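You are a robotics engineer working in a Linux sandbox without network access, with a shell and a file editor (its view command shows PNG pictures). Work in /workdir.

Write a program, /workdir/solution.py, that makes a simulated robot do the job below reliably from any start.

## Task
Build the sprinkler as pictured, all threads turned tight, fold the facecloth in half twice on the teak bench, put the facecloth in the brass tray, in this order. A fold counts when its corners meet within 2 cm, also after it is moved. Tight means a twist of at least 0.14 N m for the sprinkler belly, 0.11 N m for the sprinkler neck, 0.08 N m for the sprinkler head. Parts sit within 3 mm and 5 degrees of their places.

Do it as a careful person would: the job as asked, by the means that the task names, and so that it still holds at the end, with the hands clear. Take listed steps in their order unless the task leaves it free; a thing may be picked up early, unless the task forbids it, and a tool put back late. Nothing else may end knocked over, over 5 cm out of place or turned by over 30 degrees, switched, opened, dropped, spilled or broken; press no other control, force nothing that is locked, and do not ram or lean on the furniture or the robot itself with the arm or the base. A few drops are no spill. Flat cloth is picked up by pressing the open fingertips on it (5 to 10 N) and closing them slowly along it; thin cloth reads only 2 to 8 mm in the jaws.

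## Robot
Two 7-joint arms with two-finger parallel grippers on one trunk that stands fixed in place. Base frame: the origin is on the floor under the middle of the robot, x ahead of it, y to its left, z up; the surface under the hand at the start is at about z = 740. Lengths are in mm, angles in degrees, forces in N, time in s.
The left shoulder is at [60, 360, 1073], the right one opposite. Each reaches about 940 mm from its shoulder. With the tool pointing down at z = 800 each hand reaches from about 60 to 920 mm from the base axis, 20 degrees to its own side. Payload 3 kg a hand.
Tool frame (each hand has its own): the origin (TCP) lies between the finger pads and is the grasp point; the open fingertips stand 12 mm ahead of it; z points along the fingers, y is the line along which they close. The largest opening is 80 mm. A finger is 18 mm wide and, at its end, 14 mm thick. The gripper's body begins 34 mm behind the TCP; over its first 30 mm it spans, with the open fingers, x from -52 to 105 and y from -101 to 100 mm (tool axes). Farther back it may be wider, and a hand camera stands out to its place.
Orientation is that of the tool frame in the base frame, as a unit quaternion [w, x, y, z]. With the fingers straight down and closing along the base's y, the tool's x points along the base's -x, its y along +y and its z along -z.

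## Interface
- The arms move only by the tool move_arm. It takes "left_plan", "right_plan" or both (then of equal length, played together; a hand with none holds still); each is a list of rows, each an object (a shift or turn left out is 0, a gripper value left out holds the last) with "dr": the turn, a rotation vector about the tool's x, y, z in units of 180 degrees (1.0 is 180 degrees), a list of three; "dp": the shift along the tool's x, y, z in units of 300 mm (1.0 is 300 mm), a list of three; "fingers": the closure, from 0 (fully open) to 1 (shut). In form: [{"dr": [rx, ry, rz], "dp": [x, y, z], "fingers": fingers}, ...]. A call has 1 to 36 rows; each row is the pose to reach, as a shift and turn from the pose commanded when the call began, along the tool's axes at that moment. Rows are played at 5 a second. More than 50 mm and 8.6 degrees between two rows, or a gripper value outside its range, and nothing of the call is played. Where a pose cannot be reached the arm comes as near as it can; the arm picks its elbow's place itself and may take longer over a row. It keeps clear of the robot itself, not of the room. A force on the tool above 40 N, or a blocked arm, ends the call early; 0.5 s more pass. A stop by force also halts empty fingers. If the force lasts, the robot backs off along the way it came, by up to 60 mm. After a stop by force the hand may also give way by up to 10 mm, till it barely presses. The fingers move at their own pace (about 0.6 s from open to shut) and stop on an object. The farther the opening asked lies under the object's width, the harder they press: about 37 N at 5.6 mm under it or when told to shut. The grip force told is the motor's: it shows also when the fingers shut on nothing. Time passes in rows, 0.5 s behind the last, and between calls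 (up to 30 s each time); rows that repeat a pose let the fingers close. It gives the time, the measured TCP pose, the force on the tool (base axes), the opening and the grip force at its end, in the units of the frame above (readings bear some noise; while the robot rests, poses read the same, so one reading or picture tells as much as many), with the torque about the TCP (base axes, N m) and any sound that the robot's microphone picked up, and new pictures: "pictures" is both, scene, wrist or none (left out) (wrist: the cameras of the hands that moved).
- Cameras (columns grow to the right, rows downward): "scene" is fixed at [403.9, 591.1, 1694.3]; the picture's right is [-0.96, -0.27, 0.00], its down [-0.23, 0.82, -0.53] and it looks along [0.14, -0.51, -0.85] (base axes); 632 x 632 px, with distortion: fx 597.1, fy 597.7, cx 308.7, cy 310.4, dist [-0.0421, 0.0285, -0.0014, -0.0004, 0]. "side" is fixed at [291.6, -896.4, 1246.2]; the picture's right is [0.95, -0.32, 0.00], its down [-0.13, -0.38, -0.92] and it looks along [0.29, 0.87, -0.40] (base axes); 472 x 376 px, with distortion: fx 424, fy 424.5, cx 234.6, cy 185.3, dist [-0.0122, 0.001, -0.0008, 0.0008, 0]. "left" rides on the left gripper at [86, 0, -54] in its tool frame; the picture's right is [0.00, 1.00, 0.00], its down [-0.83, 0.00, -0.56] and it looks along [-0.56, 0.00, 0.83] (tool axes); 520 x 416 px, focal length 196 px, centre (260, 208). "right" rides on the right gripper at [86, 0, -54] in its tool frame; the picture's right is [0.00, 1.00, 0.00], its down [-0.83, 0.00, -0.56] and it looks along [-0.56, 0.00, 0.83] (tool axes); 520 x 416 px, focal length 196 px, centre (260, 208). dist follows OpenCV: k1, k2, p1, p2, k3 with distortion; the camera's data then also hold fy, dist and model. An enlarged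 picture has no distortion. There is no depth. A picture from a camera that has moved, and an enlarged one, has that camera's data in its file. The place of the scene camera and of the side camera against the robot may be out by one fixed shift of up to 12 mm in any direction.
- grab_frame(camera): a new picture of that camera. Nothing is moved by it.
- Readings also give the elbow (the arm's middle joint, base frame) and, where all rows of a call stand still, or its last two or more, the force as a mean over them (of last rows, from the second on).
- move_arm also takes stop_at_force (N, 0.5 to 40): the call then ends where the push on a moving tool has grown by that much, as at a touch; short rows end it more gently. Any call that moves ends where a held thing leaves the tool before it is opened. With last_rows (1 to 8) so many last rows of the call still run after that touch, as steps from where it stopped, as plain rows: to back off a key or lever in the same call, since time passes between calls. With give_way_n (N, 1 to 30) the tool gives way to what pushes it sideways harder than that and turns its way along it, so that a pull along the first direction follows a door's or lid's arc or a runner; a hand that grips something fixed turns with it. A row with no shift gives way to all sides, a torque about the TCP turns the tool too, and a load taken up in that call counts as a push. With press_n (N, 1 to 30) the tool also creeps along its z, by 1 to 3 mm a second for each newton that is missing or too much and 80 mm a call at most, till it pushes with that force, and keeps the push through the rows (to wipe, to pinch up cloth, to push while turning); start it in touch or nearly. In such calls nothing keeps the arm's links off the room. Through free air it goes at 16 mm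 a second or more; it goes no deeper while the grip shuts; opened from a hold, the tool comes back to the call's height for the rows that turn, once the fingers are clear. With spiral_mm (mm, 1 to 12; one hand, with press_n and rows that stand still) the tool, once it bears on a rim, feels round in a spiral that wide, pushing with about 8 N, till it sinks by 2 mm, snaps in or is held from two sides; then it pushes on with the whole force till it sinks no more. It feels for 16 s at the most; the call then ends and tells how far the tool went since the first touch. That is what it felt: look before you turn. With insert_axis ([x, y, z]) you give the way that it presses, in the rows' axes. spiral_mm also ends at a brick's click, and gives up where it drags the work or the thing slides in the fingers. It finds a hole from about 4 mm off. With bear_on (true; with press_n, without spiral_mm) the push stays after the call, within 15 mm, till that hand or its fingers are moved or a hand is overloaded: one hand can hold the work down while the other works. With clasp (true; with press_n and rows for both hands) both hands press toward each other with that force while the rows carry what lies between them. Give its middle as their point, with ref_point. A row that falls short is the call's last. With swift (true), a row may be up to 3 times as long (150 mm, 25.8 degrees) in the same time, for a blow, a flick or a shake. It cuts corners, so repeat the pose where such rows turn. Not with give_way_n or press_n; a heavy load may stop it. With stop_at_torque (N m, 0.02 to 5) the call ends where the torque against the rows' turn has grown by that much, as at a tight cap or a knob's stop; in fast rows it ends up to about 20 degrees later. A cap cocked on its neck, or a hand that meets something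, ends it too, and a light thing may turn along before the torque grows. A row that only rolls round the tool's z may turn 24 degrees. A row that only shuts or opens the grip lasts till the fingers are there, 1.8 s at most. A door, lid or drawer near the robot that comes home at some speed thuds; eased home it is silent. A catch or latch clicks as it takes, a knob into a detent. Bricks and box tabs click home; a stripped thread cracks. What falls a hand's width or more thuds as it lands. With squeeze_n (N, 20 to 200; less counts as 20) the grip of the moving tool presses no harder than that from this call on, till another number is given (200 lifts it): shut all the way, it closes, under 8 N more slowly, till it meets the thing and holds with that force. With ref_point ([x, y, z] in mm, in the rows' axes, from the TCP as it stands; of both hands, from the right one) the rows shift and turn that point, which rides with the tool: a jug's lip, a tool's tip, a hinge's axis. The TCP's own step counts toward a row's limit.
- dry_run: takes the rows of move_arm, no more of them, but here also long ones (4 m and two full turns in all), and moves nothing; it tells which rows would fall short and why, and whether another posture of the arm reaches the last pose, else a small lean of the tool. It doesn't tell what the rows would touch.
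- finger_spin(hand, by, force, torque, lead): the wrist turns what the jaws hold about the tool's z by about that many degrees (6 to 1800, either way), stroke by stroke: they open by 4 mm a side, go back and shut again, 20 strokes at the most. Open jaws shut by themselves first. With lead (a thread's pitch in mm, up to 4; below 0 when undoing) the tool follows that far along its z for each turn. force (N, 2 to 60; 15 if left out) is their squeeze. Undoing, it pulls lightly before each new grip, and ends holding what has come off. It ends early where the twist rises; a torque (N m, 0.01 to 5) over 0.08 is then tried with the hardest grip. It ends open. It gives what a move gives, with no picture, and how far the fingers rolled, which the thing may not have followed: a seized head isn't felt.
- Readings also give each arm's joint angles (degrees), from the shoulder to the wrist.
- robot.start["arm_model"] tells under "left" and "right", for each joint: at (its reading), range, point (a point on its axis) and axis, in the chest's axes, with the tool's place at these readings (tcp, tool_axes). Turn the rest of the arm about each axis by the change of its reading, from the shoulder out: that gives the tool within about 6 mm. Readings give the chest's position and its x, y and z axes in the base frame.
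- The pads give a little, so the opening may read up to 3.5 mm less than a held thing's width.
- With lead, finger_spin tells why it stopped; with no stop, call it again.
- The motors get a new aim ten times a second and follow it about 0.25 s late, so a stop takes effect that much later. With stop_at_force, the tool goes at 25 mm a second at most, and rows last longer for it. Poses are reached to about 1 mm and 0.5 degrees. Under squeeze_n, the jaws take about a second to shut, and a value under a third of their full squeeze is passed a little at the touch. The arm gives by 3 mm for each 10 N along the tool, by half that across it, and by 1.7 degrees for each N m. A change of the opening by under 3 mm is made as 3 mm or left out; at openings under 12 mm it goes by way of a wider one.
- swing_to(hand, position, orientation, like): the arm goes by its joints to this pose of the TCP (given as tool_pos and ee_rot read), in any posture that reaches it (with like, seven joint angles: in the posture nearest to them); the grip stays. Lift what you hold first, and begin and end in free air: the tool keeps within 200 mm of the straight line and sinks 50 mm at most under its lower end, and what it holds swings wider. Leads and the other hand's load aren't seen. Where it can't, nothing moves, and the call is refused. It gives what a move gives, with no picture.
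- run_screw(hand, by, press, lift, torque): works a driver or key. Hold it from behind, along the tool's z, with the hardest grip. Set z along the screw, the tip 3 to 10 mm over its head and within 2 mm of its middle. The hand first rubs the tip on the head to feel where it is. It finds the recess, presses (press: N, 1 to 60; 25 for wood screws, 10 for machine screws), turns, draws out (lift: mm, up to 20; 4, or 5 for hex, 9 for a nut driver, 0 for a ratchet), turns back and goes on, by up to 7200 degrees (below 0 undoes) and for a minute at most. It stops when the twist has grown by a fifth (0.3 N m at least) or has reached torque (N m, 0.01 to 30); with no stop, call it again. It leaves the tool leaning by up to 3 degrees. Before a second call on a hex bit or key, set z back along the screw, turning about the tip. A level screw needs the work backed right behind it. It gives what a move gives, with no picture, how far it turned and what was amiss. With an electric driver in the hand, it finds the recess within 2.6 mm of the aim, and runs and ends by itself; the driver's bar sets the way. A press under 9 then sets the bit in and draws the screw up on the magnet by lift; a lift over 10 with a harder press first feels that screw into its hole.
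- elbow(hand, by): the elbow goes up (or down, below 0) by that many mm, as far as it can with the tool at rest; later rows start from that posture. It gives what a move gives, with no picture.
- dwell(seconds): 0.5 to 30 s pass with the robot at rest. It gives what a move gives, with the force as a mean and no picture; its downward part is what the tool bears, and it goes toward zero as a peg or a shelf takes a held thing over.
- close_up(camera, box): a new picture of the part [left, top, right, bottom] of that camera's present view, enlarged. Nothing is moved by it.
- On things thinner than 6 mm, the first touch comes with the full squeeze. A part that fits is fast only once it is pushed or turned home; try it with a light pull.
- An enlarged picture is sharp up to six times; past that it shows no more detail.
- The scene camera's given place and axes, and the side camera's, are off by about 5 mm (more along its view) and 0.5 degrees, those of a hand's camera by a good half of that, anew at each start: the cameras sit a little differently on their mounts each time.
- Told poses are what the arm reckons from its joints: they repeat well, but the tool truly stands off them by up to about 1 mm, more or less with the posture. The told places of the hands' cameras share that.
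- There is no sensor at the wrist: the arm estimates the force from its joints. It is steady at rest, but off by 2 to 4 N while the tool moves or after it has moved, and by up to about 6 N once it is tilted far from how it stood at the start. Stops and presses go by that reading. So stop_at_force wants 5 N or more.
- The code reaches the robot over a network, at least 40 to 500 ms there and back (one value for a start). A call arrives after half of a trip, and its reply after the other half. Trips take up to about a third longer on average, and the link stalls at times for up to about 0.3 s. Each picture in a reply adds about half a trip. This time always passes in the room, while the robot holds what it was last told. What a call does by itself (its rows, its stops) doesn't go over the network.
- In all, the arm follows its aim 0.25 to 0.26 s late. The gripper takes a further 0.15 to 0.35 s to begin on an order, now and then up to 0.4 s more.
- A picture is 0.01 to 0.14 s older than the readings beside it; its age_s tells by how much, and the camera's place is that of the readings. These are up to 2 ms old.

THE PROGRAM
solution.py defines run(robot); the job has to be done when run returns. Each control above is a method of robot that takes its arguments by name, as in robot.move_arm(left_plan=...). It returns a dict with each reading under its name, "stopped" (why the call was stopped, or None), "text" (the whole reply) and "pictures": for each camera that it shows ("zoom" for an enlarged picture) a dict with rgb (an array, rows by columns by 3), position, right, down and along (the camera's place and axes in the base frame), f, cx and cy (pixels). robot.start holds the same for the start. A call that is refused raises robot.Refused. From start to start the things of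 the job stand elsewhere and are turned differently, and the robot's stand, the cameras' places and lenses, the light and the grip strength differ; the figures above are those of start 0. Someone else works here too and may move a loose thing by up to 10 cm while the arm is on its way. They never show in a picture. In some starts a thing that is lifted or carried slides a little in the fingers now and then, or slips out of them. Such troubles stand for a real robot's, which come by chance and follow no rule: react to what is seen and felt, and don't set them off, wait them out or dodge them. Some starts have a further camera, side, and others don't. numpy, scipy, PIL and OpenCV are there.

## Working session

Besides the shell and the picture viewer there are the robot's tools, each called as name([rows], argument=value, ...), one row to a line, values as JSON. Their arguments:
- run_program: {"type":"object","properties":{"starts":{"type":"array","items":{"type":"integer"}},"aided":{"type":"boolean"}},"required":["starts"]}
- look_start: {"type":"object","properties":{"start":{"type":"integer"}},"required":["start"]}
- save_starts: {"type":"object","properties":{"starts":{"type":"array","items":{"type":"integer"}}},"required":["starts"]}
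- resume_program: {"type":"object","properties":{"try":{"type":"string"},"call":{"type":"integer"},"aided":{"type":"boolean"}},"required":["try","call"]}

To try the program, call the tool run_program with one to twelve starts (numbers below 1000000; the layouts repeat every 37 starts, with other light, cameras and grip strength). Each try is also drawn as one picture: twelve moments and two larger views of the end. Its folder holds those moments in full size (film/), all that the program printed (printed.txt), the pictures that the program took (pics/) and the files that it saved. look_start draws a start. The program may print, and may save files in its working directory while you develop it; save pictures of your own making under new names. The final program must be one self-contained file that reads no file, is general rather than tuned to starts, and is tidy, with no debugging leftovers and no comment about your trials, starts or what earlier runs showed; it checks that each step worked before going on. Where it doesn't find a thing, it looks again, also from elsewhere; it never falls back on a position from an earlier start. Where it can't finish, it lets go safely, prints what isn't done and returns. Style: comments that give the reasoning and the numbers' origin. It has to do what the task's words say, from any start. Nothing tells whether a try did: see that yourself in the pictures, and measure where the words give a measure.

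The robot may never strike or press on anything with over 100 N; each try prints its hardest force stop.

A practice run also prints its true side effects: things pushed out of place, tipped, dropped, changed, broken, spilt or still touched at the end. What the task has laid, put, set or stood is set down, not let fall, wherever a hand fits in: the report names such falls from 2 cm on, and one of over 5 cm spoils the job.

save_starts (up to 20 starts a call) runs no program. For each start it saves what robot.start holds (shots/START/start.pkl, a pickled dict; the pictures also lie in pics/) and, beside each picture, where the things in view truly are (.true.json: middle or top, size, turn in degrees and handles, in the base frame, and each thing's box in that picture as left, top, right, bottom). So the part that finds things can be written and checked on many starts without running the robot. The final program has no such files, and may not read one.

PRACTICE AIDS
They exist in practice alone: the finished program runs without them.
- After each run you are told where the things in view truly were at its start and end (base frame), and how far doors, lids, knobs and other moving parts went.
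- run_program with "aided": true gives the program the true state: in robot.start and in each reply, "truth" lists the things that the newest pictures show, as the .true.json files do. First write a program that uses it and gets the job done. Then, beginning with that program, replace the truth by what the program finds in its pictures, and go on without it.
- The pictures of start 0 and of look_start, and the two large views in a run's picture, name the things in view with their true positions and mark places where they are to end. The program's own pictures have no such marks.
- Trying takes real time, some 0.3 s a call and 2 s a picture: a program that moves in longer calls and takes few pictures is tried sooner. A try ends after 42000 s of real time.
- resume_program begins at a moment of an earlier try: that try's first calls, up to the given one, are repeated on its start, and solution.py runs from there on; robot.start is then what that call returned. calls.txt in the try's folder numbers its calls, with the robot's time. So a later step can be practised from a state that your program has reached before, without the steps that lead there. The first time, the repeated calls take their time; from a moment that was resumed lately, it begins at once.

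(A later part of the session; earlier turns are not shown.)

```bash
cd /workdir && sed -n 1690,2050p solution.py
```

```text
Corner = namedtuple('Corner', 'tip way clear')  # `way` is the bearing that the tip points along


def cloth_measure(view):
    """Above 0 on the cloth, pink or white; below 0 on teak, brass, the floor and the green table."""
    red, blue = tint(view).transpose(2, 0, 1)
    not_green = red + 0.36 + (view.rgb[..., 0] > 245)  # glare takes the red out of a hue
    return np.clip(np.minimum(blue - 0.22 - 0.55 * np.maximum(red + 0.1, 0), not_green) / 0.035, -1, 1)


def pink_measure(view, palest=0.28):
    """Above 0 on the pink alone, even against the red floor; 0 where glare leaves no hue."""
    red, blue = view.hue.transpose(2, 0, 1)
    pink = np.clip(np.minimum(red + blue - palest, 2 * blue + 0.25) / 0.12, -1, 1)
    return np.where(view.rgb[..., 0] > 250, np.maximum(pink, 0), pink)


def largest_patch(mask):
    labels = ndimage.label(ndimage.binary_opening(mask, iterations=2))[0]
    return labels == np.bincount(labels.ravel(), minlength=2)[1:].argmax() + 1


def wedge(first, last, size):
    """Weights, on a grid of 1.5 mm, just inside and just outside the angle between two bearings."""
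    near = Chart([-45] * 2, [46] * 2, 1.5).points(0.0)
    outside = (near @ np.transpose([heading(first - 90), heading(last + 90)])).max(-1)
    weight = np.abs(outside) * np.exp(-0.5 * ((outside / 3.5) ** 2 + (norm(near) / size) ** 2))
    return [np.float32(part / part.sum()) for part in (weight * (outside < 0), weight * (outside > 0))]


def find_corner(view, chart, allowed, ways, white=0.0):
    """The clearest right angle in the outline of cloth that lies flat on the bench.

    `white` is the weight given to a white hem in the corner: a fold can look like a corner too.
    """
    level = BENCH + CLOTH_THICK / 2
    drawn = chart.draw([view], cloth_measure, level)
    hem = chart.draw([view], lambda view: likeness(tint(view), HEM_HUE), level)
    corners = []
    for way in ways:
        inner, outer = wedge(way + 135, way + 225, 22)
        clear = cv2.filter2D(drawn, -1, (inner - outer) / 2)
        score = allowed * (clear + white * cv2.filter2D(hem, -1, inner)) / (1 + white / 2)
        i, j = np.unravel_index(score.argmax(), score.shape)
        corners.append(Corner(np.array([chart.x[i], chart.y[j], BENCH]), way, score[i, j]))
    return max(corners, key=lambda corner: corner.clear)


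class Edge:
    """A straight edge on the bench, with axes along it, across it to its right, and up."""

    def __init__(self, start, end):
        self.start, self.length = at_height(start, BENCH), norm((end - start)[:2])
        self.yaw = bearing(end - start)
        self.axes = np.array([heading(self.yaw), heading(self.yaw - 90), UP])

    def at(self, along, across, height=0.0):
        return self.start + np.stack(np.broadcast_arrays(along, across, height), -1) @ self.axes


def stripe_shown(view, corner):
    """How much white shows in the middle of the long edge that runs off to a corner's left.

    The stripe ends there, unless another part of the cloth lies over it.
    """
    edge = Edge(corner.tip, corner.tip + heading(corner.way + 135))
    pixels = view.project(edge.at(*np.mgrid[155:235, -45:-2], CLOTH_THICK))
    return (sample(np.float32(likeness(tint(view), HEM_HUE)), pixels) * view.shows(pixels)).mean()


def patch_at_start(view, edge, height, measure):
    """A grid of 0.5 mm round an edge's start, and on it the largest patch where a measure is above 0."""
    points = edge.at(*np.mgrid[-40:55:0.5, -40:45:0.5], height)
    pixels = view.project(points)
    patch = largest_patch(sample(np.float32(measure), pixels) * view.shows(pixels) > 0)
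    check(patch.any(), 'its corners were not seen')
    return points, patch


def jutting_corners(view, pad, height):
    """The corners that show in the outline of the pad's open end, as seen from above."""
    points, cloth = patch_at_start(view, pad, height, cloth_measure(view))
    outline = cv2.findContours(np.uint8(cloth), cv2.RETR_EXTERNAL, cv2.CHAIN_APPROX_NONE)[0][0][:, 0, ::-1]
    # A corner is where the outline turns inward by over 50 degrees within 3 mm to either side.
    ahead, behind = [(np.roll(outline, step, axis=0) - outline) @ [1, 1j] for step in (-6, 6)]
    turn = np.angle(-ahead * behind.conj(), deg=True) * (outline < np.array(cloth.shape) - 15).all(1)
    sharp = (turn > 50) & (turn == ndimage.maximum_filter(turn, 13, mode='wrap'))
    sharp[outline.sum(1).argmin()] = True
    return points[tuple(outline[sharp].T)]


def top_corner(views, pad, height):
    """The top layer's corner, from two views that look out low over the pad; none if they disagree.

    The pink is followed, as the white hem may merge with the grey floor or a glint behind it.
    """
    sights = []
    for view, way in zip(views, (150, 130)):
        points, pink = patch_at_start(view, pad, height, pink_measure(view, 0.11))
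        sights.append(points[pink][(points[pink] @ heading(pad.yaw + way)).argmax()] - view.place)
    shares, miss = np.linalg.lstsq(np.transpose(sights), views[1].place - views[0].place, rcond=None)[:2]
    tip = views[0].place + shares[0] * sights[0]
    beyond = views[1].project(tip + pad.at(*np.mgrid[-10:-4, 4:12]) - pad.start)
    white = (cloth_measure(views[1]) > 0) & (pink_measure(views[1], 0.11) <= 0)
    hem = HEM_WIDTH * (sample(np.float32(white), beyond).mean() > 0.5)  # only one end has a hem
    return [tip - [hem + 1, 1, 0] @ pad.axes] if miss[0] < 5 ** 2 else []  # blur rounds the tip off


def measure_piece(view, edge, length, width, height):
    """The four corners of the folded cloth that lies along an edge, if it fills them and is smooth.

    The corners come as (along, across): both on the edge's own side, then both on the other.
    """
    along, across = np.mgrid[-50:length + 50:1.0, -50:width + 50:1.0]
    pixels = view.project(edge.at(along, across, height))
    cloth = sample(np.float32(cloth_measure(view)), pixels) * view.shows(pixels) > 0
    # Past the bench's edge the robot's grey foot may show; it has the hem's hue but is darker.
    red = sample(view.rgb[..., 0].copy(), pixels)
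    cloth = largest_patch(cloth & (red > 0.62 * np.percentile(red * cloth, 80)))
    check(cloth.sum() > length * width / 2, 'it was not where it had been laid')
    cells = np.c_[along[cloth], across[cloth]]
    corners = []
    for way in np.array([(-1, -1), (1, -1), (-1, 1), (1, 1)]):
        # Each corner is where the two edges near it meet; its very tip may be round.
        outward = cells * way
        near = outward[(outward > outward[outward.sum(1).argmax()] - 45).all(1)]
        corners.append(np.percentile(near, 99, axis=0) * way)
    corners = np.array(corners)
    # Over a smooth top the shading changes by under 3 % in a mm; at a flap's edge, by over 6 %.
    # The white stripe across the cloth's middle is left out.
    shading = np.hypot(*np.gradient(cv2.GaussianBlur(sample(view.light, pixels), (0, 0), 1.5)))
    inside = ndimage.distance_transform_edt(ndimage.binary_fill_holes(cloth)) > 35
    inside &= np.abs(along - CLOTH_LONG / 2) > 30
    check(inside.any(), 'it had rolled up')
    rough = np.percentile(shading[inside], 99)
    full = len(cells) / max(cv2.contourArea(np.float32(corners[[0, 1, 3, 2]])), 1)
    check(full > 0.93 and rough < 0.045, 'a part of it had turned over')
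    return corners


# ---------------------------------------------------------------- folding the facecloth
# Every pinch is made at a corner that lies flat on the bench. Drawn along by one corner, the cloth
# trails the opposite one. Spread between those two and laid down, it shows the other two. Spread
# by a long edge and laid down, it has the other long edge straight; taken up by that, it is laid
# down again and folded back on itself. The right hand alone makes the second fold.
PARK = {hand: pose_at(SHOULDER[hand] + [530, 0, 20]) for hand in HANDS}
STRIP_YAW, TRAIL_YAW = -20.0, -35.0  # slanted, so that the right arm reaches past the left hand
REACH = (350.0, 770.0)  # from shoulder to wrist, with 30 mm to spare at the elbow's two ends
# A pinch: the jaws' opening, how far in from the edge it is made, its tilt and push, and the
# widths that the jaws then read. The inner finger stands on the cloth; the tilt brings the outer
# one down beside it, where it pushes the edges of all layers up. With both fingers on the cloth
# and close together, only the top layer is gathered.
Pinch = namedtuple('Pinch', 'opening inset tilt push least most')
TOPMOST = Pinch(40, 0, 0, 7, 1.5, 30)
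LOOSE = Pinch(50, 21, 3, 8, 3.3, 28)
SINGLE = Pinch(44, 18, 3, 8, 3.3, 9)
FROM_CORNER = 14.0  # along the edge; the 18 mm finger then stands fully on the cloth
NEAR_FINGER, FAR_FINGER = 1, -1  # of the right hand, as it stands across the folded cloth
MOST_SPREAD = 17.5  # between the corners: the task's 20 mm, less the error of measuring
ATTEMPTS = 24  # how limp cloth falls is partly chance, and a fresh start harms nothing


class Scoop:
    """A grasp of all layers at the end of the folded cloth that does not shift them on each other.

    The inner fingertip stands still on the pile. The outer finger slides along the bench and turns
    the end up against it; to keep that finger down, the hand tilts as the jaws begin to close.
    """
    ACROSS = 24.0  # from the open edge: the nearer to the corners, the better they stay together

    def __init__(self, layers, opening, push, least, most):
        self.push = push
        self.least, self.most = least, most  # what the jaws then read
        self.pile = 4 * layers + 0.5  # a layer is about 4 mm thick under a finger
        self.inset = opening - 5  # of the inner fingertip; the outer one starts beside the edge
        self.openings = np.linspace(opening, self.pile + 0.5, int((opening - self.pile - 0.5) / 3.5) + 1)
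        self.tilts = np.degrees(np.arcsin(self.pile / (np.maximum(self.openings, 0.6 * opening) + 14)))

    def pose(self, edge, along, height, finger, step=-1, tilt=None):
        """The pose that has this fingertip there at a step of the closing, tilted as then or as given."""
        pose = pose_at((0, 0, 0), edge.yaw + 90, 0, finger * (self.tilts[step] if tilt is None else tilt))
        tip = axes_of(pose) @ [0, finger * self.openings[step] / 2, 12]
        return shifted(pose, edge.at(along, self.ACROSS, height) - tip)

    def poses(self, edge, along, height, finger, tilt=None):
        return np.array([self.pose(edge, along, height, finger, step, tilt) for step in range(len(self.openings))])


# A layer reads about 3.7 mm in the jaws, and up to half as much again if it is doubled there.
# A fingertip that is pushed away from the robot judders on the bench unless it bears lightly.
DOUBLE, FOURFOLD = Scoop(2, 50, 10, 5.5, 14), Scoop(4, 78, 4.5, 11, 24)
LOOKOUT = np.array([450.0, 400.0, 1090.0])  # from here the left camera sees over the sprinkler to the pad
ELBOW_OUT = [-79, 47, 92, 137, -60, 71, -18]  # a posture of the right arm, over the pad


def leaned(hand, pose, least=0, level=False):
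    """The pose, leant toward the shoulder, or away from it, as far as the arm needs to reach it.

    If the fingertips are to stay level with each other, it is leant about their line only.
    """
    away = heading(arm_heading(hand, pose) - pose[3])
    way = np.r_[0, 0, 0, 0, -np.sign(away[0]), 0] if level else np.r_[0, 0, 0, 0, -away[0], away[1]]
    leans = sorted(range(-20, 26 if level else 32, 2), key=lambda lean: abs(lean - least))
    leanings = [pose + lean * way for lean in leans]
    stretches = np.array([norm(backed(leaning, WRIST_BACK)[:3] - SHOULDER[hand]) for leaning in leanings])
    return leanings[np.abs(stretches - stretches.clip(*REACH)).argmin()]


class Folder:
    """Folds the facecloth twice between the tray and the bench's right end, and lays it in the tray."""

    def __init__(self, arms, eyes, room):
        self.arms, self.eyes, self.room = arms, eyes, room
        self.front, self.end = room.layout.front, room.layout.wall - BENCH_LENGTH
        self.calibrated = False
        self.attempt = 0
        self.free_corner = (np.zeros(3), np.inf)  # about where, and within what, a single corner lies
        self.hang = np.ones(2)  # how far the cloth hangs from each hand, as a share of what it should

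    def fold(self):
        """Returns whether the cloth lies folded in the tray. After a mishap it starts afresh."""
        for self.attempt in range(ATTEMPTS):
            try:
                self.put_in_tray(self.fold_across(self.fold_lengthwise(self.spread_out())))
                return True
            except Mishap as mishap:
                print(f'Facecloth: {mishap}.')
        return False

    def spread_out(self):
        """Gets the cloth from any state to hang from both hands by a long edge. Returns their span."""
        self.let_go()
        if not self.calibrated:
            self.calibrate()
        self.find_tray()
        for _ in range(3):
            if self.draw_out():
                break
        else:
            raise Mishap('no corner came free')
        self.take_diagonal()
        return self.take_long_edge()

    def holds(self, hand):
        return TOPMOST.least < self.arms.width(hand) < TOPMOST.most - 2

    def go(self, hand, pose, opening=None):
        travel(self.arms, self.room, hand, pose, opening)

    def calibrate(self):
        """Measures how the right camera sits on its hand, with the sprinkler as the mark."""
        stack = self.room.parts['foot']
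        spot = at_height(stack.centre + [-60, -260, 0], 1060)
        views = []
        for turn in (-25, 25):
            self.go('right', pose_at(spot, bearing(stack.centre - spot) + turn), WIDE_OPEN)
            views.append(self.eyes.closer('right', stack.envelope(18)))
        mount = np.zeros(6)
        align(views, stack, (0, 0, 0, 0), (12, 8, 6, 4, 3, 2, 1.5, 1, 0.7, 0.7), mount)
        if edge_support(views, stack) > SURE:  # else the told place, some 3 mm off, has to do
            self.eyes.mount['right'] = mount
        self.calibrated = True

    def pinch(self, hand, pose, inward, pinch):
        """Presses the open fingertips on the cloth and closes them. Returns whether they hold it.

        `pose` stands on the cloth's edge; `inward` is the bearing from there into the cloth.
        """
        arms, inward = self.arms, heading(inward)
        side = np.sign(axes_of(pose)[:, 1] @ inward)
        pose = at_height(pose, BENCH + 16) + np.r_[pinch.inset * inward, 0, 0, side * pinch.tilt]
        pose = leaned(hand, pose, level=True)
        # The tray is light: a finger that hooks its rim would drag it away.
        tips = pose[:3] + np.linspace(-1, 1, 9)[:, None] * (pinch.opening / 2 + 14) * inward
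        check(np.abs(self.room.layout.tray.outside(tips)).min() > 12, "it lies too near the tray's rim")
        arms.move(hand, at_height(pose, BENCH + 80), opening=pinch.opening)
        arms.feel(hand, shifted(pose, UP * pinch.opening / 2 * np.sin(np.radians(pinch.tilt))))
        arms.grip([hand], pinch.opening, press_n=pinch.push)
        for _ in range(3):  # a fold that shifts between the jaws ends the call early
            width = min(arms.width(hand), pinch.opening)
            openings = np.r_[np.linspace(width, 0, int(width / 5) + 1), [0] * 4]
            if arms.play({hand: [{'fingers': closure(opening)} for opening in openings]}, press_n=pinch.push):
                break
        if pinch.least < arms.width(hand) < pinch.most:
            return True
        self.release([hand], pinch.opening)
        return False

    def release(self, hands, opening):
        """Opens the jaws slowly, and rises slowly till the cloth has slid off the fingers."""
        arms = self.arms
        arms.open_slowly(hands, opening, 7)
        arms.glide({hand: [shifted(arms.pose(hand), UP * rise) for rise in (35, 110)] for hand in hands}, stride=15)

    def let_go(self):
        """Sets down what the hands hold, and parks the left one."""
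        arms = self.arms
        self.hang[:] = 1
        holding = [hand for hand in HANDS if self.holds(hand)]
        if holding:
            arms.glide({hand: [at_height(arms.pose(hand), min(arms.pose(hand)[2], BENCH + 60))] for hand in holding},
                       stride=15)
            self.release(holding, 48)
        for hand, aside in (('right', -60), ('left', 60)):  # up and apart, as far as they get
            pose = shifted(arms.pose(hand), [0, aside * (arms.pose(hand)[2] < 1000), 0])
            arms.glide({hand: [leaned(hand, at_height(pose, max(pose[2], BENCH + 200)))]})
        self.park_left()

    def park_left(self):
        # Dodging the right arm, the left elbow may have sunk; drawn back so, it would meet the wall.
        self.arms.raise_elbow('left')
        self.go('left', PARK['left'], WIDE_OPEN)
        straighten(self.arms, self.room, 'left', 25)

    def strip_edge(self):
        """Where the open edge of the first fold is to lie: as far left as the tray lets it."""
        start = np.array([max(self.front + 75, 395), 0, 0])  # nearer, the right arm is too bent
        edge = Edge(start, start + heading(STRIP_YAW))
        past = ((self.room.layout.tray.corners() - edge.start) @ edge.axes[1]).max() + 42
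        start = edge.start + [0, past / edge.axes[1, 1], 0]
        return Edge(start, start + CLOTH_LONG * edge.axes[0])

    def trail_line(self):
        """The line that the cloth is drawn along: its sides then stay off the tray."""
        edge = self.strip_edge()
        start = edge.at(0, 45 + max(110 - self.room.layout.tray.outside(edge.at(0, 45)), 0))
        return Edge(start, start + 420 * heading(TRAIL_YAW))

    def corner_near(self, hand, spot, reach, ways):
        square = Oblong(spot, 0, (2 * reach + 80,) * 2)
        chart = Chart(spot - reach - 45, spot + reach + 45, 1.5)
        return find_corner(self.eyes.closer(hand, square.corners()), chart,
                           norm(chart.points(BENCH) - spot) < reach, ways)

    def take_corner(self, hand, corner, yaws):
        """Pinches a corner, closing square to one of its edges. Returns it, or None.

        Of the four yaws that do so, each try takes the one nearest to its entry in `yaws`.
        """
        for wished in yaws:
            yaw = wished + (corner.way + 90 - wished) % 90 - 45
            self.arms.move(hand, leaned(hand, pose_at(corner.tip + UP * 100, yaw), level=True), opening=WIDE_OPEN)
            corner = self.corner_near(hand, corner.tip, 30, corner.way + np.arange(-21, 22, 3))
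            if corner.clear < 0.5:
                return None
            inward, along = sorted(corner.way + np.array([135, 225]), key=lambda way: abs(heading(way) @ heading(yaw)))
            yaw += (inward - yaw) % 180 - 90
            if self.pinch(hand, pose_at(corner.tip + FROM_CORNER * heading(along), yaw), inward, LOOSE):
                return corner
        return None

    def find_heap(self):
        """Looks at the cloth from above. Returns the picture, a chart, and on that the cloth and
        the places where the jaws can come down."""
        straighten(self.arms, self.room, 'right', 25)  # drawing the cloth out winds it up by much
        aside = heading(137 * self.attempt) * min(15 * self.attempt, 30)
        self.go('right', pose_at(np.array([self.front + 300, self.end + 230, 1100]) + aside, pitch=15), WIDE_OPEN)
        view = self.eyes.whole('right')
        chart = Chart((self.front - 40, self.end - 150), (self.front + 640, self.end + 720), 1.5)
        points = chart.points(BENCH)
```

```bash
cd /workdir && sed -n 2050,2400p solution.py
```

```text
        points = chart.points(BENCH)
        heap = largest_patch(chart.draw([view], pink_measure, BENCH + 10) > 0.2)
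        check(heap.sum() > 3000, 'the cloth was not seen')
        # The jaws must come down within reach, on the bench or in the tray, not astride its rim.
        out = norm(points - at_height(SHOULDER['right'], BENCH))
        level = np.abs(self.room.layout.tray.outside(points)) > 40
        return view, chart, heap, level & (points[..., 0] > self.front + 25) & (290 < out) & (out < 800)

    def pick_up(self):
        """Lifts the cloth by a corner, and returns that; or else by its top layer, so that it falls open."""
        view, chart, heap, level = self.find_heap()
        points = chart.points(BENCH)
        (spot, reach), self.free_corner = self.free_corner, (np.zeros(3), 0)
        if spot is None:  # the end that trailed
            spot = points[heap][(points[heap] @ heading(TRAIL_YAW)).argmin()]
        near_pink = ndimage.distance_transform_edt(~heap) * chart.step < 45  # the hem is not pink
        corner = find_corner(view, chart, level & near_pink & (norm(points - spot) < reach),
                             range(-180, 180, 6), white=0.5 * np.isinf(reach))
        if corner.clear > 0.6:
            # With its camera outside the corner, the hand has its body over the least cloth.
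            yaw = np.clip(wrap(corner.way + 180 - 45) + 45, -40, 130)
            self.go('right', leaned('right', pose_at(corner.tip + UP * 170, yaw)))
            corner = self.take_corner('right', corner, (yaw, yaw + 90 * np.sign(45.5 - yaw)))
        else:
            corner = None
        if not corner:
            self.take_top_layer(chart, heap, level)
        # Rising over the heap's middle takes the cloth up without dragging it about.
        pose = self.arms.pose('right')
        over = [leaned('right', pose_at(at_height((points[heap].mean(0) + pose[:3]) / 2, z), pose[3]))
                for z in (1000, 1180, 1260)]
        self.arms.move('right', *over, stride=25)
        return corner

    def take_top_layer(self, chart, heap, level):
        points, depth = chart.points(BENCH), ndimage.distance_transform_edt(heap) * level * chart.step
        check(depth.max() > 8, 'it lay out of reach')
        # Held off its middle, the cloth hangs with one corner lower than the rest.
        inner = points[depth >= min(32, 0.8 * depth.max())]
        for k, opening in enumerate((40, 40, 50, 60)):
            spot = inner[(inner @ heading(TRAIL_YAW + 180 + 40 * ((self.attempt + k + 1) % 3 - 1))).argmax()]
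            yaw = 70 - 45 * ((self.attempt + k) % 3)
            self.go('right', leaned('right', pose_at(spot + UP * 170, yaw)))
            if self.pinch('right', pose_at(spot, yaw), yaw + 90, TOPMOST._replace(opening=opening)):
                return
        raise Mishap('the pinches missed it')

    def draw_out(self):
        """Takes the cloth up and draws it down along the trail line. Returns whether it is held by a corner."""
        arms, line = self.arms, self.trail_line()
        corner = self.pick_up()
        # With the held corner pointing the way, the opposite one hangs behind and comes down flat.
        yaw = np.clip(wrap(arms.pose('right')[3] + line.yaw + 10 - corner.way - 40) + 40, -85, 170) if corner else 55
        arms.move('right', pose_at(line.at(-130, 0, 520), yaw), stride=25, turn=6)
        # That corner hangs some 460 mm down. It touches at a slant and is drawn on, lest it tuck under.
        arms.move('right', *[leaned('right', pose_at(line.at(along, 0, height), yaw)) for along, height in (
            (-110, 490), (60, 415), (230, 330), (350, 250), (410, 190))], stride=20)
        check(self.holds('right'), 'it slipped from the hand')
        if not corner:
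            arms.move('right', leaned('right', pose_at(line.at(470, 50, 90), yaw)), stride=20)
            self.let_go()
            self.free_corner = (None, 45)
        return bool(corner)

    def take_diagonal(self):
        """The left hand takes the corner that trails."""
        arms, line = self.arms, self.trail_line()
        arms.raise_elbow('right')
        # The left hand comes in low and leaning back, under the right elbow.
        self.go('left', leaned('left', pose_at(line.at(0, -220, 200), line.yaw), 20), WIDE_OPEN)
        arms.move('left', leaned('left', pose_at(line.at(0, -20, 190), line.yaw), 20))
        corner = self.corner_near('left', line.at(70, 30), 150, line.yaw + 180 + np.arange(-70, 71, 5))
        check(corner.clear > 0.5, 'no corner trailed')
        # It is next taken up by this corner, or dropped afresh, lest one fold lead to another.
        self.free_corner = (corner.tip, 60 * (self.attempt % 3 < 2))
        check(norm((arms.pose('right')[:3] - corner.tip)[:2]) > 335, 'it did not hang by a corner')
        check(self.take_corner('left', corner, (-45, -45, -80)), 'the pinches missed the trailing corner')
        self.free_corner = (corner.tip, 0)

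    def both(self, edge, span, *stations, lean_above=190):
        """Ways for both hands, a span apart along an edge, through (across, height) stations."""
        ways = {hand: [] for hand in HANDS}
        for across, height in stations:
            half = np.sqrt(span ** 2 - np.ptp(height * self.hang) ** 2) / 2
            for hand, side, share in zip(HANDS, (-1, 1), self.hang):
                point = edge.at(edge.length / 2 + side * half, across, height * share)
                pose = pose_at(point, edge.yaw + 90 * (side + 1))
                # Held high, the left hand leans back to keep out of the right arm's way.
                ways[hand].append(leaned(hand, pose, 18 * (hand == 'left' and height > lean_above)))
        return ways

    def span(self):
        return norm((self.arms.pose('left') - self.arms.pose('right'))[:3])

    def carry_both(self, edge, span, *stations, stride=20, **options):
        self.arms.move_all(self.both(edge, span, *stations, **options), stride=stride)
        check(all(map(self.holds, HANDS)), 'it slipped from a hand')

    def take_long_edge(self):
        """Lays the cloth down from its diagonal, changes the right hand to the next corner and
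        spreads the long edge that this gives. Returns the hands' span."""
        arms, line = self.arms, self.trail_line()
        span = line.length  # the diagonal less the two pinches; on the bias the cloth stretches easily
        arms.move('left', leaned('left', shifted(arms.pose('left'), UP * 70), 10), stride=20)
        self.carry_both(line, span, (-40, 300), (-125, 280))
        # The two free corners hang 200 mm under the diagonal, each a third of the way from one end.
        self.carry_both(line, span, (-115, 235), (-50, 205), (35, 165), (100, 110), (110, 55), lean_above=0)
        self.release(['right'], 48)
        straighten(arms, self.room, 'right', 60)  # wound up, the arm would come to meet the left one
        arms.move('right', leaned('right', pose_at(line.at(255, -20, 170), 180)), opening=WIDE_OPEN)
        corner = self.corner_near('right', line.at(300, -60), 100, line.yaw + 80 + np.arange(-35, 36, 5))
        stripe = stripe_shown(self.eyes.whole('right'), corner)
        check(corner.clear > 0.6, 'no third corner was seen')
        if stripe < 0.03:
            # The other half would hook over the edge. Hung by that half's corner, it falls the other way.
            self.free_corner = (line.at(120, -30), 90)
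            raise Mishap('its halves fell the wrong way round')
        check(self.take_corner('right', corner, (165, 165, 120)), 'the pinches missed the third corner')
        arms.move('right', leaned('right', shifted(arms.pose('right'), UP * 80)), stride=20)
        edge = self.strip_edge()
        self.carry_both(edge, min(self.span(), 330), (40, 330))
        taut = not arms.glide(self.both(edge, 410, (40, 330)), stride=1.5, stop_at_force=6)
        check(taut and self.span() > 320, 'the hands did not hold a long edge')
        return self.span() - 8

    def find_tail(self, least_clear=0.945, slack=12):
        """The trailing edge, or None if it is not straight; and how clear its two corners are.

        A corner that is tucked under is blunt, and it makes the edge shorter.
        """
        edge = self.strip_edge()
        near, far = [self.corner_near(hand, edge.at(along + 10, 25), 75, edge.yaw + way + np.arange(-30, 31, 3))
                     for hand, along, way in (('left', 0, 135), ('right', CLOTH_LONG, 45))]
        tail, clear = Edge(near.tip, far.tip), np.array([near.clear, far.clear])
        return tail if clear.min() > least_clear and abs(tail.length - CLOTH_LONG) < slack else None, clear

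    def lay_tail(self, span):
        """Draws the hanging cloth down to the right till its lower edge lies straight. Returns that."""
        edge = self.strip_edge()
        for _ in range(5):
            # Set down steeply, the edge would tuck under; so it touches at a slant and is drawn on.
            self.carry_both(edge, span, (-25, 305), (-25, 288), stride=15)
            drawn = 115 + 25 * (self.hang.min() < 1)  # a lower hand must go farther to draw as much
            self.carry_both(edge, span, (0, 268), (60, 246), (drawn, 205), (drawn + 15, 130), stride=25)
            tail, clear = self.find_tail()
            if tail:
                return tail
            check(clear.max() > 0.65, 'it hung in a tangle')
            self.carry_both(edge, span, (80, 230), (20, 305))
            # Where the jaws have gathered more cloth, the corner hangs higher and touches too late.
            self.hang[clear.argmin()] -= 0.11
        raise Mishap('its edge did not come to lie straight')

    def change_edges(self, span):
        """Lets the held edge go and takes the cloth up by the straight one. Returns the new span."""
        arms, edge = self.arms, self.strip_edge()
        # Let go this far out, the upper part falls clear of the edge.
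        self.carry_both(edge, span, (195, 100), (200, 55))
        self.release(HANDS, SINGLE.opening)
        self.hang[:] = 1
        arms.raise_elbow('right')  # sunk inward, it would bar the left hand's way up
        for _ in range(4):
            arms.move_all(self.both(edge, CLOTH_LONG - 2 * FROM_CORNER, (90, 160)))
            tail = self.find_tail(0.9, 15)[0]
            check(tail, 'its edge did not stay straight')
            span = tail.length - 2 * FROM_CORNER
            arms.move_all(self.both(tail, span, (0, 100)))
            if self.pinch('left', pose_at(tail.at(FROM_CORNER, 0), tail.yaw), tail.yaw - 90, SINGLE):
                if self.pinch('right', pose_at(tail.at(FROM_CORNER + span, 0), tail.yaw + 180), tail.yaw - 90, SINGLE):
                    self.carry_both(tail, span - 2, (45, 60), (70, 200), (15, 305))
                    return span - 2
                self.release(['left'], SINGLE.opening)
        raise Mishap('the pinches missed its corners')

    def fold_lengthwise(self, span):
        """Lays one long edge on the other. Returns the lower one."""
        self.lay_tail(span)
        for _ in range(4):  # only pinches made on a straight edge hold the cloth truly enough
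            span = self.change_edges(span)
            tail = self.lay_tail(span)
            if self.hang.min() == 1 and abs(tail.yaw - STRIP_YAW) < 2.5:
                break
        else:
            raise Mishap('it did not hang evenly')
        # Let go slack and just over the lower layer, the pinched rim flips out beyond the jaws, by
        # 22 mm at the left hand and 41 mm at the right. In the second fold the upper layer has the
        # shorter way round, by pi times the layers' distance; half of that is put at the near end.
        aim = Edge(tail.at(-10, 22), tail.at(tail.length - 10, 41))
        self.carry_both(aim, span - 8, (25, 65), (0, 38), (0, 26), stride=10)
        self.release(HANDS, SINGLE.opening)
        self.arms.move('left', leaned('left', pose_at(tail.at(FROM_CORNER, -170, 280), tail.yaw), 10))
        self.park_left()
        return tail

    def inspect(self, edge, layers, floor=0.0, wider=15):
        """Looks straight down on the folded cloth. Returns its open edge, if the layers match.

        `wider` is how much too wide it may be at its near end, where the four corners come to lie.
        """
        length, width = 2 * CLOTH_LONG / layers, CLOTH_SHORT / 2
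        over = edge.at(length / 4 + 100, width / 2, 190)
        self.arms.move('right', pose_at(over, edge.yaw + 90, 10), opening=WIDE_OPEN)
        view = self.eyes.closer('right', edge.at([-40, length + 40], [[-40], [width + 40]]).reshape(-1, 3))
        corners = measure_piece(view, edge, length, width, floor + layers * CLOTH_THICK)
        lengths, widths = corners[[1, 3], 0] - corners[[0, 2], 0], corners[2:, 1] - corners[:2, 1]
        # A layer that lies off its place makes the outline longer or wider by about as much.
        check(np.abs(lengths - length).max() < 20 and np.abs(widths - width).max() < 15 and widths[0] < width + wider,
              'its layers did not match')
        return Edge(edge.at(*corners[0]), edge.at(*corners[1]))

    def check_corners(self, pad, floor, *known):
        """Measures how far apart the corners lie: those that show, and any whose places are known."""
        views = []
        for *station, pitch in ((200, 25, 110, -20), (70, 140, 110, -20), (0, 0, 250, 10)):
            pose = pose_at(pad.at(*station), pad.yaw + 110, pitch)
            self.arms.move('right', leaned('right', pose), opening=WIDE_OPEN)
            views.append(self.eyes.closer('right', pad.at([-35, 35], [[-35], [35]], floor + 15).reshape(-1, 3)))
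        corners = np.array([*known, *top_corner(views[:2], pad, floor + 5 * CLOTH_THICK),
                            *jutting_corners(views[2], pad, floor + 2 * CLOTH_THICK)])
        spread = spatial.distance.pdist(corners[:, :2]).max(initial=0)
        check(spread < MOST_SPREAD, f'its corners lay {spread:.0f} mm apart')

    def scoop_up(self, scoop, edge, along, finger):
        """Scoops with the inner fingertip this far along an edge."""
        arms, poses = self.arms, scoop.poses(edge, along, scoop.pile, finger)
        arms.move('right', shifted(poses[0], UP * 60), opening=scoop.openings[0])
        arms.feel('right', shifted(poses[0], UP))
        for push in np.geomspace(scoop.push, 2, 3):  # if a judder stops the call, it goes on more lightly
            step = np.abs(scoop.openings - arms.width('right')).argmin()
            arms.grip(['right'], scoop.openings[step], press_n=push)
            poses[:, 2] += arms.pose('right')[2] - poses[step, 2]
            rows = arms.rows('right', np.vstack([poses[step], poses[step:], poses[[-1] * 4]]))
            # The jaws are slower than the arm, so their orders run a row ahead.
            openings = np.r_[scoop.openings[step + 1:], scoop.pile - 3.5, scoop.pile - 7.5, [0] * 4]
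            rows = [{**row, 'fingers': closure(opening)} for row, opening in zip(rows, openings)]
            if arms.play({'right': rows}, press_n=push):
                break
        if not scoop.least < arms.width('right') < scoop.most:
            self.let_down(scoop, scoop.poses(edge, along, scoop.pile + 5, finger))
            raise Mishap('the scoop missed a layer')

    def let_down(self, scoop, poses):
        """Goes through the poses of a scoop backward, which lays the end flat again, and rises."""
        arms, poses = self.arms, poses[::-1]
        arms.move('right', poses[0], stride=12)
        rows = arms.rows('right', np.vstack([poses[:1], poses, poses[-1:]]))
        openings = np.r_[scoop.openings[-2::-1], [scoop.openings[0]] * 3]
        arms.play({'right': [{**row, 'fingers': closure(opening)} for row, opening in zip(rows, openings)]})
        arms.move('right', shifted(poses[-1], UP * 35), pose_at(poses[-1][:3] + UP * 100, poses[-1][3]), stride=15)

    def fold_across(self, strip):
        """Lays the strip's far end on its near end. Returns the open edge of the pad."""
        outline = self.inspect(strip, 2)
        overhang = (strip.start - outline.at(outline.length, 0)) @ strip.axes[1]
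        check(overhang < 14, 'its upper layer lay askew')
        self.arms.swing('right', ELBOW_OUT)
        self.scoop_up(DOUBLE, strip, strip.length - DOUBLE.inset, NEAR_FINGER)
        # The end goes over in an arch, a little lower than would pull at the fold.
        self.arms.move('right', DOUBLE.pose(strip, strip.length - DOUBLE.inset - 15, 48, NEAR_FINGER),
                       DOUBLE.pose(strip, strip.length / 2, 138, FAR_FINGER, tilt=0), stride=12)
        # What the upper layer overhangs at the far end is shared out between the two sides.
        pad = Edge(*strip.at([0, CLOTH_LONG / 2], 0.6 * overhang - 5))
        self.arms.move('right', DOUBLE.pose(pad, 62, 63, FAR_FINGER, tilt=0), stride=12)
        check(self.holds('right'), 'it slipped from the hand')
        # The jaws hold the last 32 mm, and open just over the four layers.
        self.let_down(DOUBLE, DOUBLE.poses(pad, 32, 22, FAR_FINGER, tilt=0))
        pad = self.inspect(pad, 4)
        self.check_corners(pad, 0, strip.at(1, 1))  # the lowest corner is drawn that far in
        return pad

    def find_tray(self):
        layout = self.room.layout
        self.go('right', pose_at(at_height(layout.tray.centre, 1060) + [0, -80, 0], 70), WIDE_OPEN)
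        layout.tray = find_tray([self.eyes.whole('right')])
        return layout.tray

    def put_in_tray(self, pad):
        """Takes the pad by its open end, which keeps the corners together, and lays it in the tray."""
        tray, floor, inset = self.find_tray(), TRAY_FLOOR - BENCH, FOURFOLD.inset
        self.go('left', pose_at(LOOKOUT, bearing(pad.start - LOOKOUT)), WIDE_OPEN)
        self.go('right', pose_at(pad.at(150, 70, 190), pad.yaw + 90))
        # This near the shoulder the forearm would line up with the fingers, and the wrist lose a joint.
        self.arms.swing('right', ELBOW_OUT)
        pad = self.inspect(pad, 4)
        self.scoop_up(FOURFOLD, pad, inset, FAR_FINGER)

        def carry(edge, *stations, stride):
            self.arms.move('right', *[FOURFOLD.pose(edge, *station, FAR_FINGER) for station in stations], stride=stride)
            check(self.holds('right'), 'it slipped from the hand')

        # The far corner hangs 180 mm under the jaws; the pad is peeled off and laid on at a slant.
        carry(pad, (inset + 12, 55), (130, 137), stride=12)
        # The jaws' width does not tell if the lowest layer was missed; it would still lie there.
        view = self.eyes.closer('left', pad.at([-80, 150], [[-50], [110]]).reshape(-1, 3))
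        left = sample(np.float32(cloth_measure(view)), view.project(pad.at(*np.mgrid[30:75, 10:36], CLOTH_THICK))) > 0
        check(left.mean() < 0.25, 'the scoop missed the lowest layer')
        carry(pad, (163, 182), (183, 222), stride=12)
        start = tray.centre + np.array([-pad.length, CLOTH_SHORT / 2]) / 2 @ tray.axes
        # Held off its middle, the pad hangs askew, and lands turned to the left by 9 degrees.
        line = Edge(start, start + heading(tray.yaw - 9))
        carry(line, (233, 242), (233, 212), stride=25)
        carry(line, (223, 182), (173, 142), stride=15)
        carry(line, (inset + 40, floor + 75), stride=12)
        # Tilted the other way, the jaws let the lowest layer fall open before it touches the floor.
        self.let_down(FOURFOLD, FOURFOLD.poses(line, inset + 5, floor + FOURFOLD.pile + 14, FAR_FINGER, -22))
        pad = self.inspect(Edge(start, start + tray.axes[0]), 4, floor)
        self.pat_corners(pad, floor)
        pad = self.inspect(pad, 4, floor, wider=7.5)
        self.check_corners(pad, floor)
        outline = pad.at([0, pad.length], [[0], [CLOTH_SHORT / 2]])
        check(self.find_tray().outside(outline).max() < -5, "it lay on the tray's rim")

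    def pat_corners(self, pad, floor):
        """Presses the corners down with the shut fingers: the jaws have left them curled up."""
        arms, pose = self.arms, pose_at(pad.at(FROM_CORNER, FROM_CORNER, floor + 70), pad.yaw + 90)
        arms.move('right', pose, opening=0)
        arms.feel('right', at_height(pose, BENCH + floor + FOURFOLD.pile + 10), stride=4)
        arms.grip(['right'], 0, press_n=6)
        arms.move('right', pose, stride=10)


# ---------------------------------------------------------------- the job
def leave_off(arms, let_go):
    """Ends with nothing in the hands and with the hands clear, as far as the arms can still move."""
    for _ in range(3):
        try:
            return let_go()
        except Mishap as mishap:
            print(f'Letting go: {mishap}.')
    for hand in HANDS:  # the plain way: down till what is held bears on something, open, and up
        with contextlib.suppress(Mishap):
            if arms.reply[hand + '_finger_force'] > 5:
                arms.feel(hand, at_height(arms.pose(hand), BENCH + 25))
                arms.grip([hand], WIDE_OPEN)
            arms.rise(hand, OVER_ALL)


def run(robot):
    arms = Arms(robot)
    eyes = Eyes(arms)
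    builder = Builder(arms, eyes)
    if not builder.build():
        # The steps have to be taken in their order, so the cloth stays as it lies.
        leave_off(arms, builder.free_the_hand)
        missing = ', '.join(step.shape.name for step in STEPS[builder.built:])
        print(f'Not done: the sprinkler (it lacks: {missing}), folding the facecloth, putting it in the tray.')
        return
    folder = Folder(arms, eyes, builder.room)
    folded = folder.fold()
    leave_off(arms, folder.let_go)
    print('Done.' if folded else 'The sprinkler is built. Not done: folding the facecloth, putting it in the tray.')
```

```bash
cd /workdir && ls runs | grep -E "^06[2-5]" ; ls e2*.py e3*.py; grep -l "pat" e2*.py; cat e28.py 2>/dev/null | head -60; cat runs/063*/printed.txt | cut -c1-220 | head -40
```

```text
062_start31
063_start31
064_start1
064_start13
064_start14
064_start15
064_start16
064_start21
064_start26
064_start32
064_start33
064_start6
064_start7
064_start8
065_start0
065_start11
065_start17
065_start19
065_start2
065_start21
065_start23
065_start30
065_start32
065_start35
065_start5
065_start8
e2.py
e20.py
e21.py
e22.py
e23.py
e24.py
e25.py
e26.py
e27.py
e28.py
e29.py
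e3.py
e30.py
e31.py
e20.py
e24.py
e28.py
def resumed(R):
    R.grab_frame(camera='scene'); A=Arms(R); E=Eyes(A); T=dict(R.truth)
    for h,m in zip(HANDS,MOUNTS): E.mount[h]=np.r_[m[:3],np.radians(m[3:])]
    if 'leaflet' not in T: T['leaflet']=dict(centre=[T['board']['centre'][0]+400,T['board']['centre'][1],0],yaw=-90)
    room=true_room(A,T); F=Folder(A,E,room); F.calibrated=True; A.yaw_near['right']=70
    C=true_corners(); c=C[C[:,2].argmin()]; F.order=np.argsort(C[:,2]); return F,Edge(c,c+198*heading(-19))
def state(F,pad,tag,pic=True):
    if pic: F.eyes.closer('left',pad.at([-20,90],[[-20],[40]],[[[0]],[[40]]]).reshape(-1,3))
    C=true_corners('','right')[F.order]; D=(C-pad.start)@pad.axes.T
    print(tag,fmt(D.round()),'3D',fmt([norm(C[i]-C[j]).round() for i,j in((0,1),(2,3),(1,2),(0,3))]))
def pat(F,pad,a,b,push,roll=0,pitch=0,yaw=90):
    A=F.arms; p=pose_at(pad.at(a,b,60),pad.yaw+yaw,pitch,roll)
    A.move('right',p,opening=0); A.feel('right',at_height(p,BENCH+30),stride=4); A.grip(['right'],0,press_n=push); A.grip(['right'],0,press_n=push); z=A.pose('right')[2]-BENCH
    state(F,pad,'  under',False)
    A.ease('right'); A.move('right',shifted(A.pose('right'),UP*45),stride=10); state(F,pad,'pat %d %d %dN z%.1f'%(a,b,push,z))
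@guarded
def run(R):
    F,pad=resumed(R); pad=F.put_in_tray(pad); state(F,pad,'laid')
    R.dwell(seconds=10); state(F,pad,'dwelt')
    pat(F,pad,13,13,6); pat(F,pad,3,3,15); pat(F,pad,35,13,15); pat(F,pad,13,35,15); pat(F,pad,0,0,25)
laid [[6 12 7] [6 9 12] [3 9 16] [7 7 31]] 3D [6 16 5 25]
dwelt [[6 12 7] [6 9 12] [3 9 16] [7 7 31]] 3D [6 16 5 25]
  under [[6 10 5] [5 9 8] [0 7 11] [8 6 14]] 3D [4 8 6 10]
pat 13 13 6N z28.7 [[5 10 7] [3 8 12] [-2 7 17] [7 5 26]] 3D [6 13 7 20]
  under [[7 8 5] [4 6 6] [-1 6 8] [8 5 11]] 3D [3 9 5 7]
pat 3 3 15N z24.6 [[6 9 7] [3 7 12] [-3 6 16] [6 3 26]] 3D [6 14 7 20]
  under [[6 8 5] [4 6 9] [-2 5 15] [8 3 20]] 3D [5 11 8 16]
pat 35 13 15N z27.4 [[5 8 7] [3 6 12] [-3 5 16] [5 0 25]] 3D [6 13 7 19]
  under [[6 7 6] [3 5 9] [-2 4 13] [6 2 20]] 3D [5 11 6 15]
pat 13 35 15N z28.0 [[5 7 7] [2 5 12] [-4 4 17] [6 -1 25]] 3D [6 13 8 19]
  under [[6 5 5] [4 2 6] [-2 1 7] [7 -3 9]] 3D [4 10 6 9]
pat 0 0 25N z23.0 [[5 5 7] [2 2 12] [-4 1 17] [5 -4 25]] 3D [6 13 8 20]
```

```bash
cd /workdir && cat dev.py ef.py e30.py; nproc; df -h /workdir | tail -1
```

```text
# ---- dev hooks
import builtins, pickle, time
SPY=None
def fmt(a):
    if isinstance(a,Part):
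        t=SPY.truth.get(a.shape.name) if SPY else None
        e=' err%s/%d'%(fmt(a.at(SH0[a.shape.name].height/2)-t['centre']),t['tilt']) if t else ''
        return '%s%s t%.0f az%.0f%s'%(a.shape.name,fmt(a.centre.round()),a.tilt,bearing(a.axis),e)
    if isinstance(a,(np.ndarray,list,tuple)): return '['+' '.join(fmt(x) for x in a)+']'
    if isinstance(a,(float,np.floating)): return ('%.2f'%a if abs(a)<1 else '%.1f'%a).rstrip('0').rstrip('.')
    return str(a)
SH0={s.name:s for s in (FOOT,BELLY,THIMBLE,NECK,COLLAR,HEAD)}
def log(*a):
    with open('log.txt','a') as f: builtins.print('%4.0f'%(SPY.t if SPY else 0),'#%d'%(SPY.n if SPY else 0),*map(fmt,a),file=f)
def print(*a):
    log('PRINT',*a); builtins.print(*a)
def extra(r):
    std=('time_s','left_','right_','chest','left joints','right joints','stops so far','head pan','hardest press')
    return [l[:200] for l in r['text'].split('\n') if not l.startswith(std)]
class Spy:
    def __init__(s,robot):
        global SPY; SPY=s
        s.robot=robot; s.start=robot.start; s.Refused=robot.Refused; s.truth={}; s.shots=[]; s.moves=[]; s.tag=''; s.t=0; s.n=0; s.w=80; s.note(robot.start)
    def note(s,r):
        s.t=r.get('time_s') or s.t; s.w={h:r.get(h+'_grip_width') for h in HANDS} if r.get('left_grip_width') is not None else s.w
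        for t in r.get('truth') or []: s.truth[t['name'].split()[-1] if t['name']!='towel tray' else 'towel']=t
    def __getattr__(s,name):
        f=getattr(s.robot,name)
        def call(**kw):
            r=f(**kw); s.note(r); s.n+=1
            if name in('grab_frame','close_up'):
                for p in r['pictures'].values():
                    s.shots.append((s.n,{k:v for k,v in p.items() if k!='rgb'},dict(s.truth),s.w.get(kw['camera'],80)))
            elif name!='dry_run':
                s.moves.append((s.n,name,kw,{k:v for k,v in r.items() if k not in('pictures','truth')}))
                e=[x for x in extra(r) if 'changed by as much' not in x and x.strip()]
                if e: log('   !',e)
            return r
        return call
    def dump(s): pickle.dump(s.shots,open('shots.pkl','wb')); pickle.dump(({k:v for k,v in s.start.items() if k!='pictures'},s.moves),open('moves.pkl','wb'))
def guarded(f):
    def run(robot):
        R=Spy(robot)
        try: f(R)
        except Exception:
            import traceback; log(traceback.format_exc())
        finally: R.dump()
    return run
def true_room(A,T):
    L=Layout.__new__(Layout); b=T['board']; t=T['tray']; l=T['leaflet']; B=T['bench']['top']
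    L.board=Oblong(b['centre'],b['yaw']+90,BOARD_SIZE); L.tray=Oblong(t['centre'],t['yaw']+90,TRAY_SIZE)
    L.leaflet=Oblong(np.array(l['centre'])-83*heading(l['yaw']+90),l['yaw']+90,(30,420)); L.front=B[0]-399; L.wall=B[1]+650
    room=Room(L,A.chain); room.parts['foot']=stack_at(np.array(T['foot']['centre']),5)
    return room
def true_corners(tag='',camera='scene'):
    SPY.truth.pop('facecloth',None)
    for c in (camera,'right','left'):
        SPY.grab_frame(camera=c)
        if 'facecloth' in SPY.truth: break
    t=SPY.truth['facecloth']; C=np.array(t['own_corners'],float)
    if tag: log(tag,C.round(),'open',t['lies_open'],'top',t['top_z'])
    return C
HEAPS=np.array([[704,-246,515,-354],[684,-247,483,-332],[725,-187,582,-333],[737,-280,624,-464],[649,-425,464,-555],[651,-269,481,-411],[630,-316,434,-398],[771,-332,567,-401],[662,-291,469,-396],[814,-305,614,-367],[679,-233,563,-405],[587,-252,380,-331],[612,-318,495,-483],[701,-219,527,-353],[646,-187,477,-335],[635,-211,490,-341],[603,-316,468,-459],[609,-222,429,-343],[666,-256,469,-328],[687,-291,504,-419],[729,-224,544,-341],[755,-194,563,-284],[718,-334,538,-450],[616,-169,452,-315],[733,-302,622,-501],[670,-261,484,-370],[592,-218,425,-359],[631,-246,483,-403],[731,-375,546,-491],[688,-211,517,-330],[621,-198,430,-288],[665,-201,556,-398],[627,-328,454,-451],[684,-203,540,-345],[735,-326,571,-472],[774,-217,584,-333],[764,-239,589,-365]])
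def layout_index(C): return int(norm(HEAPS-np.r_[C[1][:2],C[3][:2]]).argmin())
def probe(tag,o):
    if tag=='tray':
        t=SPY.truth.get('tray')
        if t: log('   tray err',(o.centre-t['centre'])[:2],wrap(2*(o.yaw-t['yaw']-90))/2)
        return
    if tag=='oblique':
        F,pad=o; F.eyes.closer('left',pad.at([-20,60],[[-20],[60]],[[[0]],[[40]]]).reshape(-1,3)); return
    if tag=='done': log('DONE'); return after(*o)
    if tag in('tail','piece','corners','corner','trail','third') and 'facecloth' in SPY.truth: C=np.array(SPY.truth['facecloth']['own_corners'],float)
    else:
        try: C=true_corners('','scene' if tag in('stretched','steep') else 'right')
        except KeyError: return
    if tag=='corner': k=norm(C-o.tip).argmin(); log('   corner',o.tip[:2],o.way,o.clear,'T',k,(C[k]-o.tip).round()); return
    d=spatial.distance.squareform(spatial.distance.pdist(C[:,:2])); t=SPY.truth['facecloth']
    log('   T',tag,((C-o.start)@o.axes.T).round(),'max',d.max().round(),'open',t['lies_open'],'top',t['top_z']-BENCH)
def after(F,pad): pass
def dev_folder(R):
    A=Arms(R); E=Eyes(A); T=dict(R.truth)
    if 'leaflet' not in T: T['leaflet']=dict(centre=[T['board']['centre'][0]+400,T['board']['centre'][1],0],yaw=-90)
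    room=true_room(A,T); foot=room.parts['foot']=stack_at(np.array(T['foot']['centre']),0)
    views=[]; spot=at_height(foot.centre+[-60,150,0],1040); b=bearing(foot.centre-spot)
    for d in (-25,25):
        A.move('left',pose_at(spot,b+d)); views.append(E.closer('left',foot.envelope(18)))
    m=np.zeros(6); align(views,foot,(0,0,0,0),(12,8,6,4,3,2,1.5,1,0.7,0.7),m); E.mount['left']=m
    return Folder(A,E,room)
def attempts(F,n,rest=lambda F,span:F.put_in_tray(F.fold_across(F.fold_lengthwise(span)))):
    for _ in range(n):
        try: rest(F,F.spread_out()); log('DONE'); return True
        except Mishap as m: print('Facecloth:',m)
        finally: F.attempt+=1
MOST_SPREAD=99
@guarded
def run(R):
    F=dev_folder(R); n=0
    for F.attempt in range(9):
        try:
            F.put_in_tray(F.fold_across(F.fold_lengthwise(F.spread_out()))); log('DONE'); n+=1
        except Mishap as m: print('Facecloth:',m)
        if n==3 or SPY.t>1100: break
    F.let_go()
2
/dev/vda        252G  6.9G   75G   9% /
```

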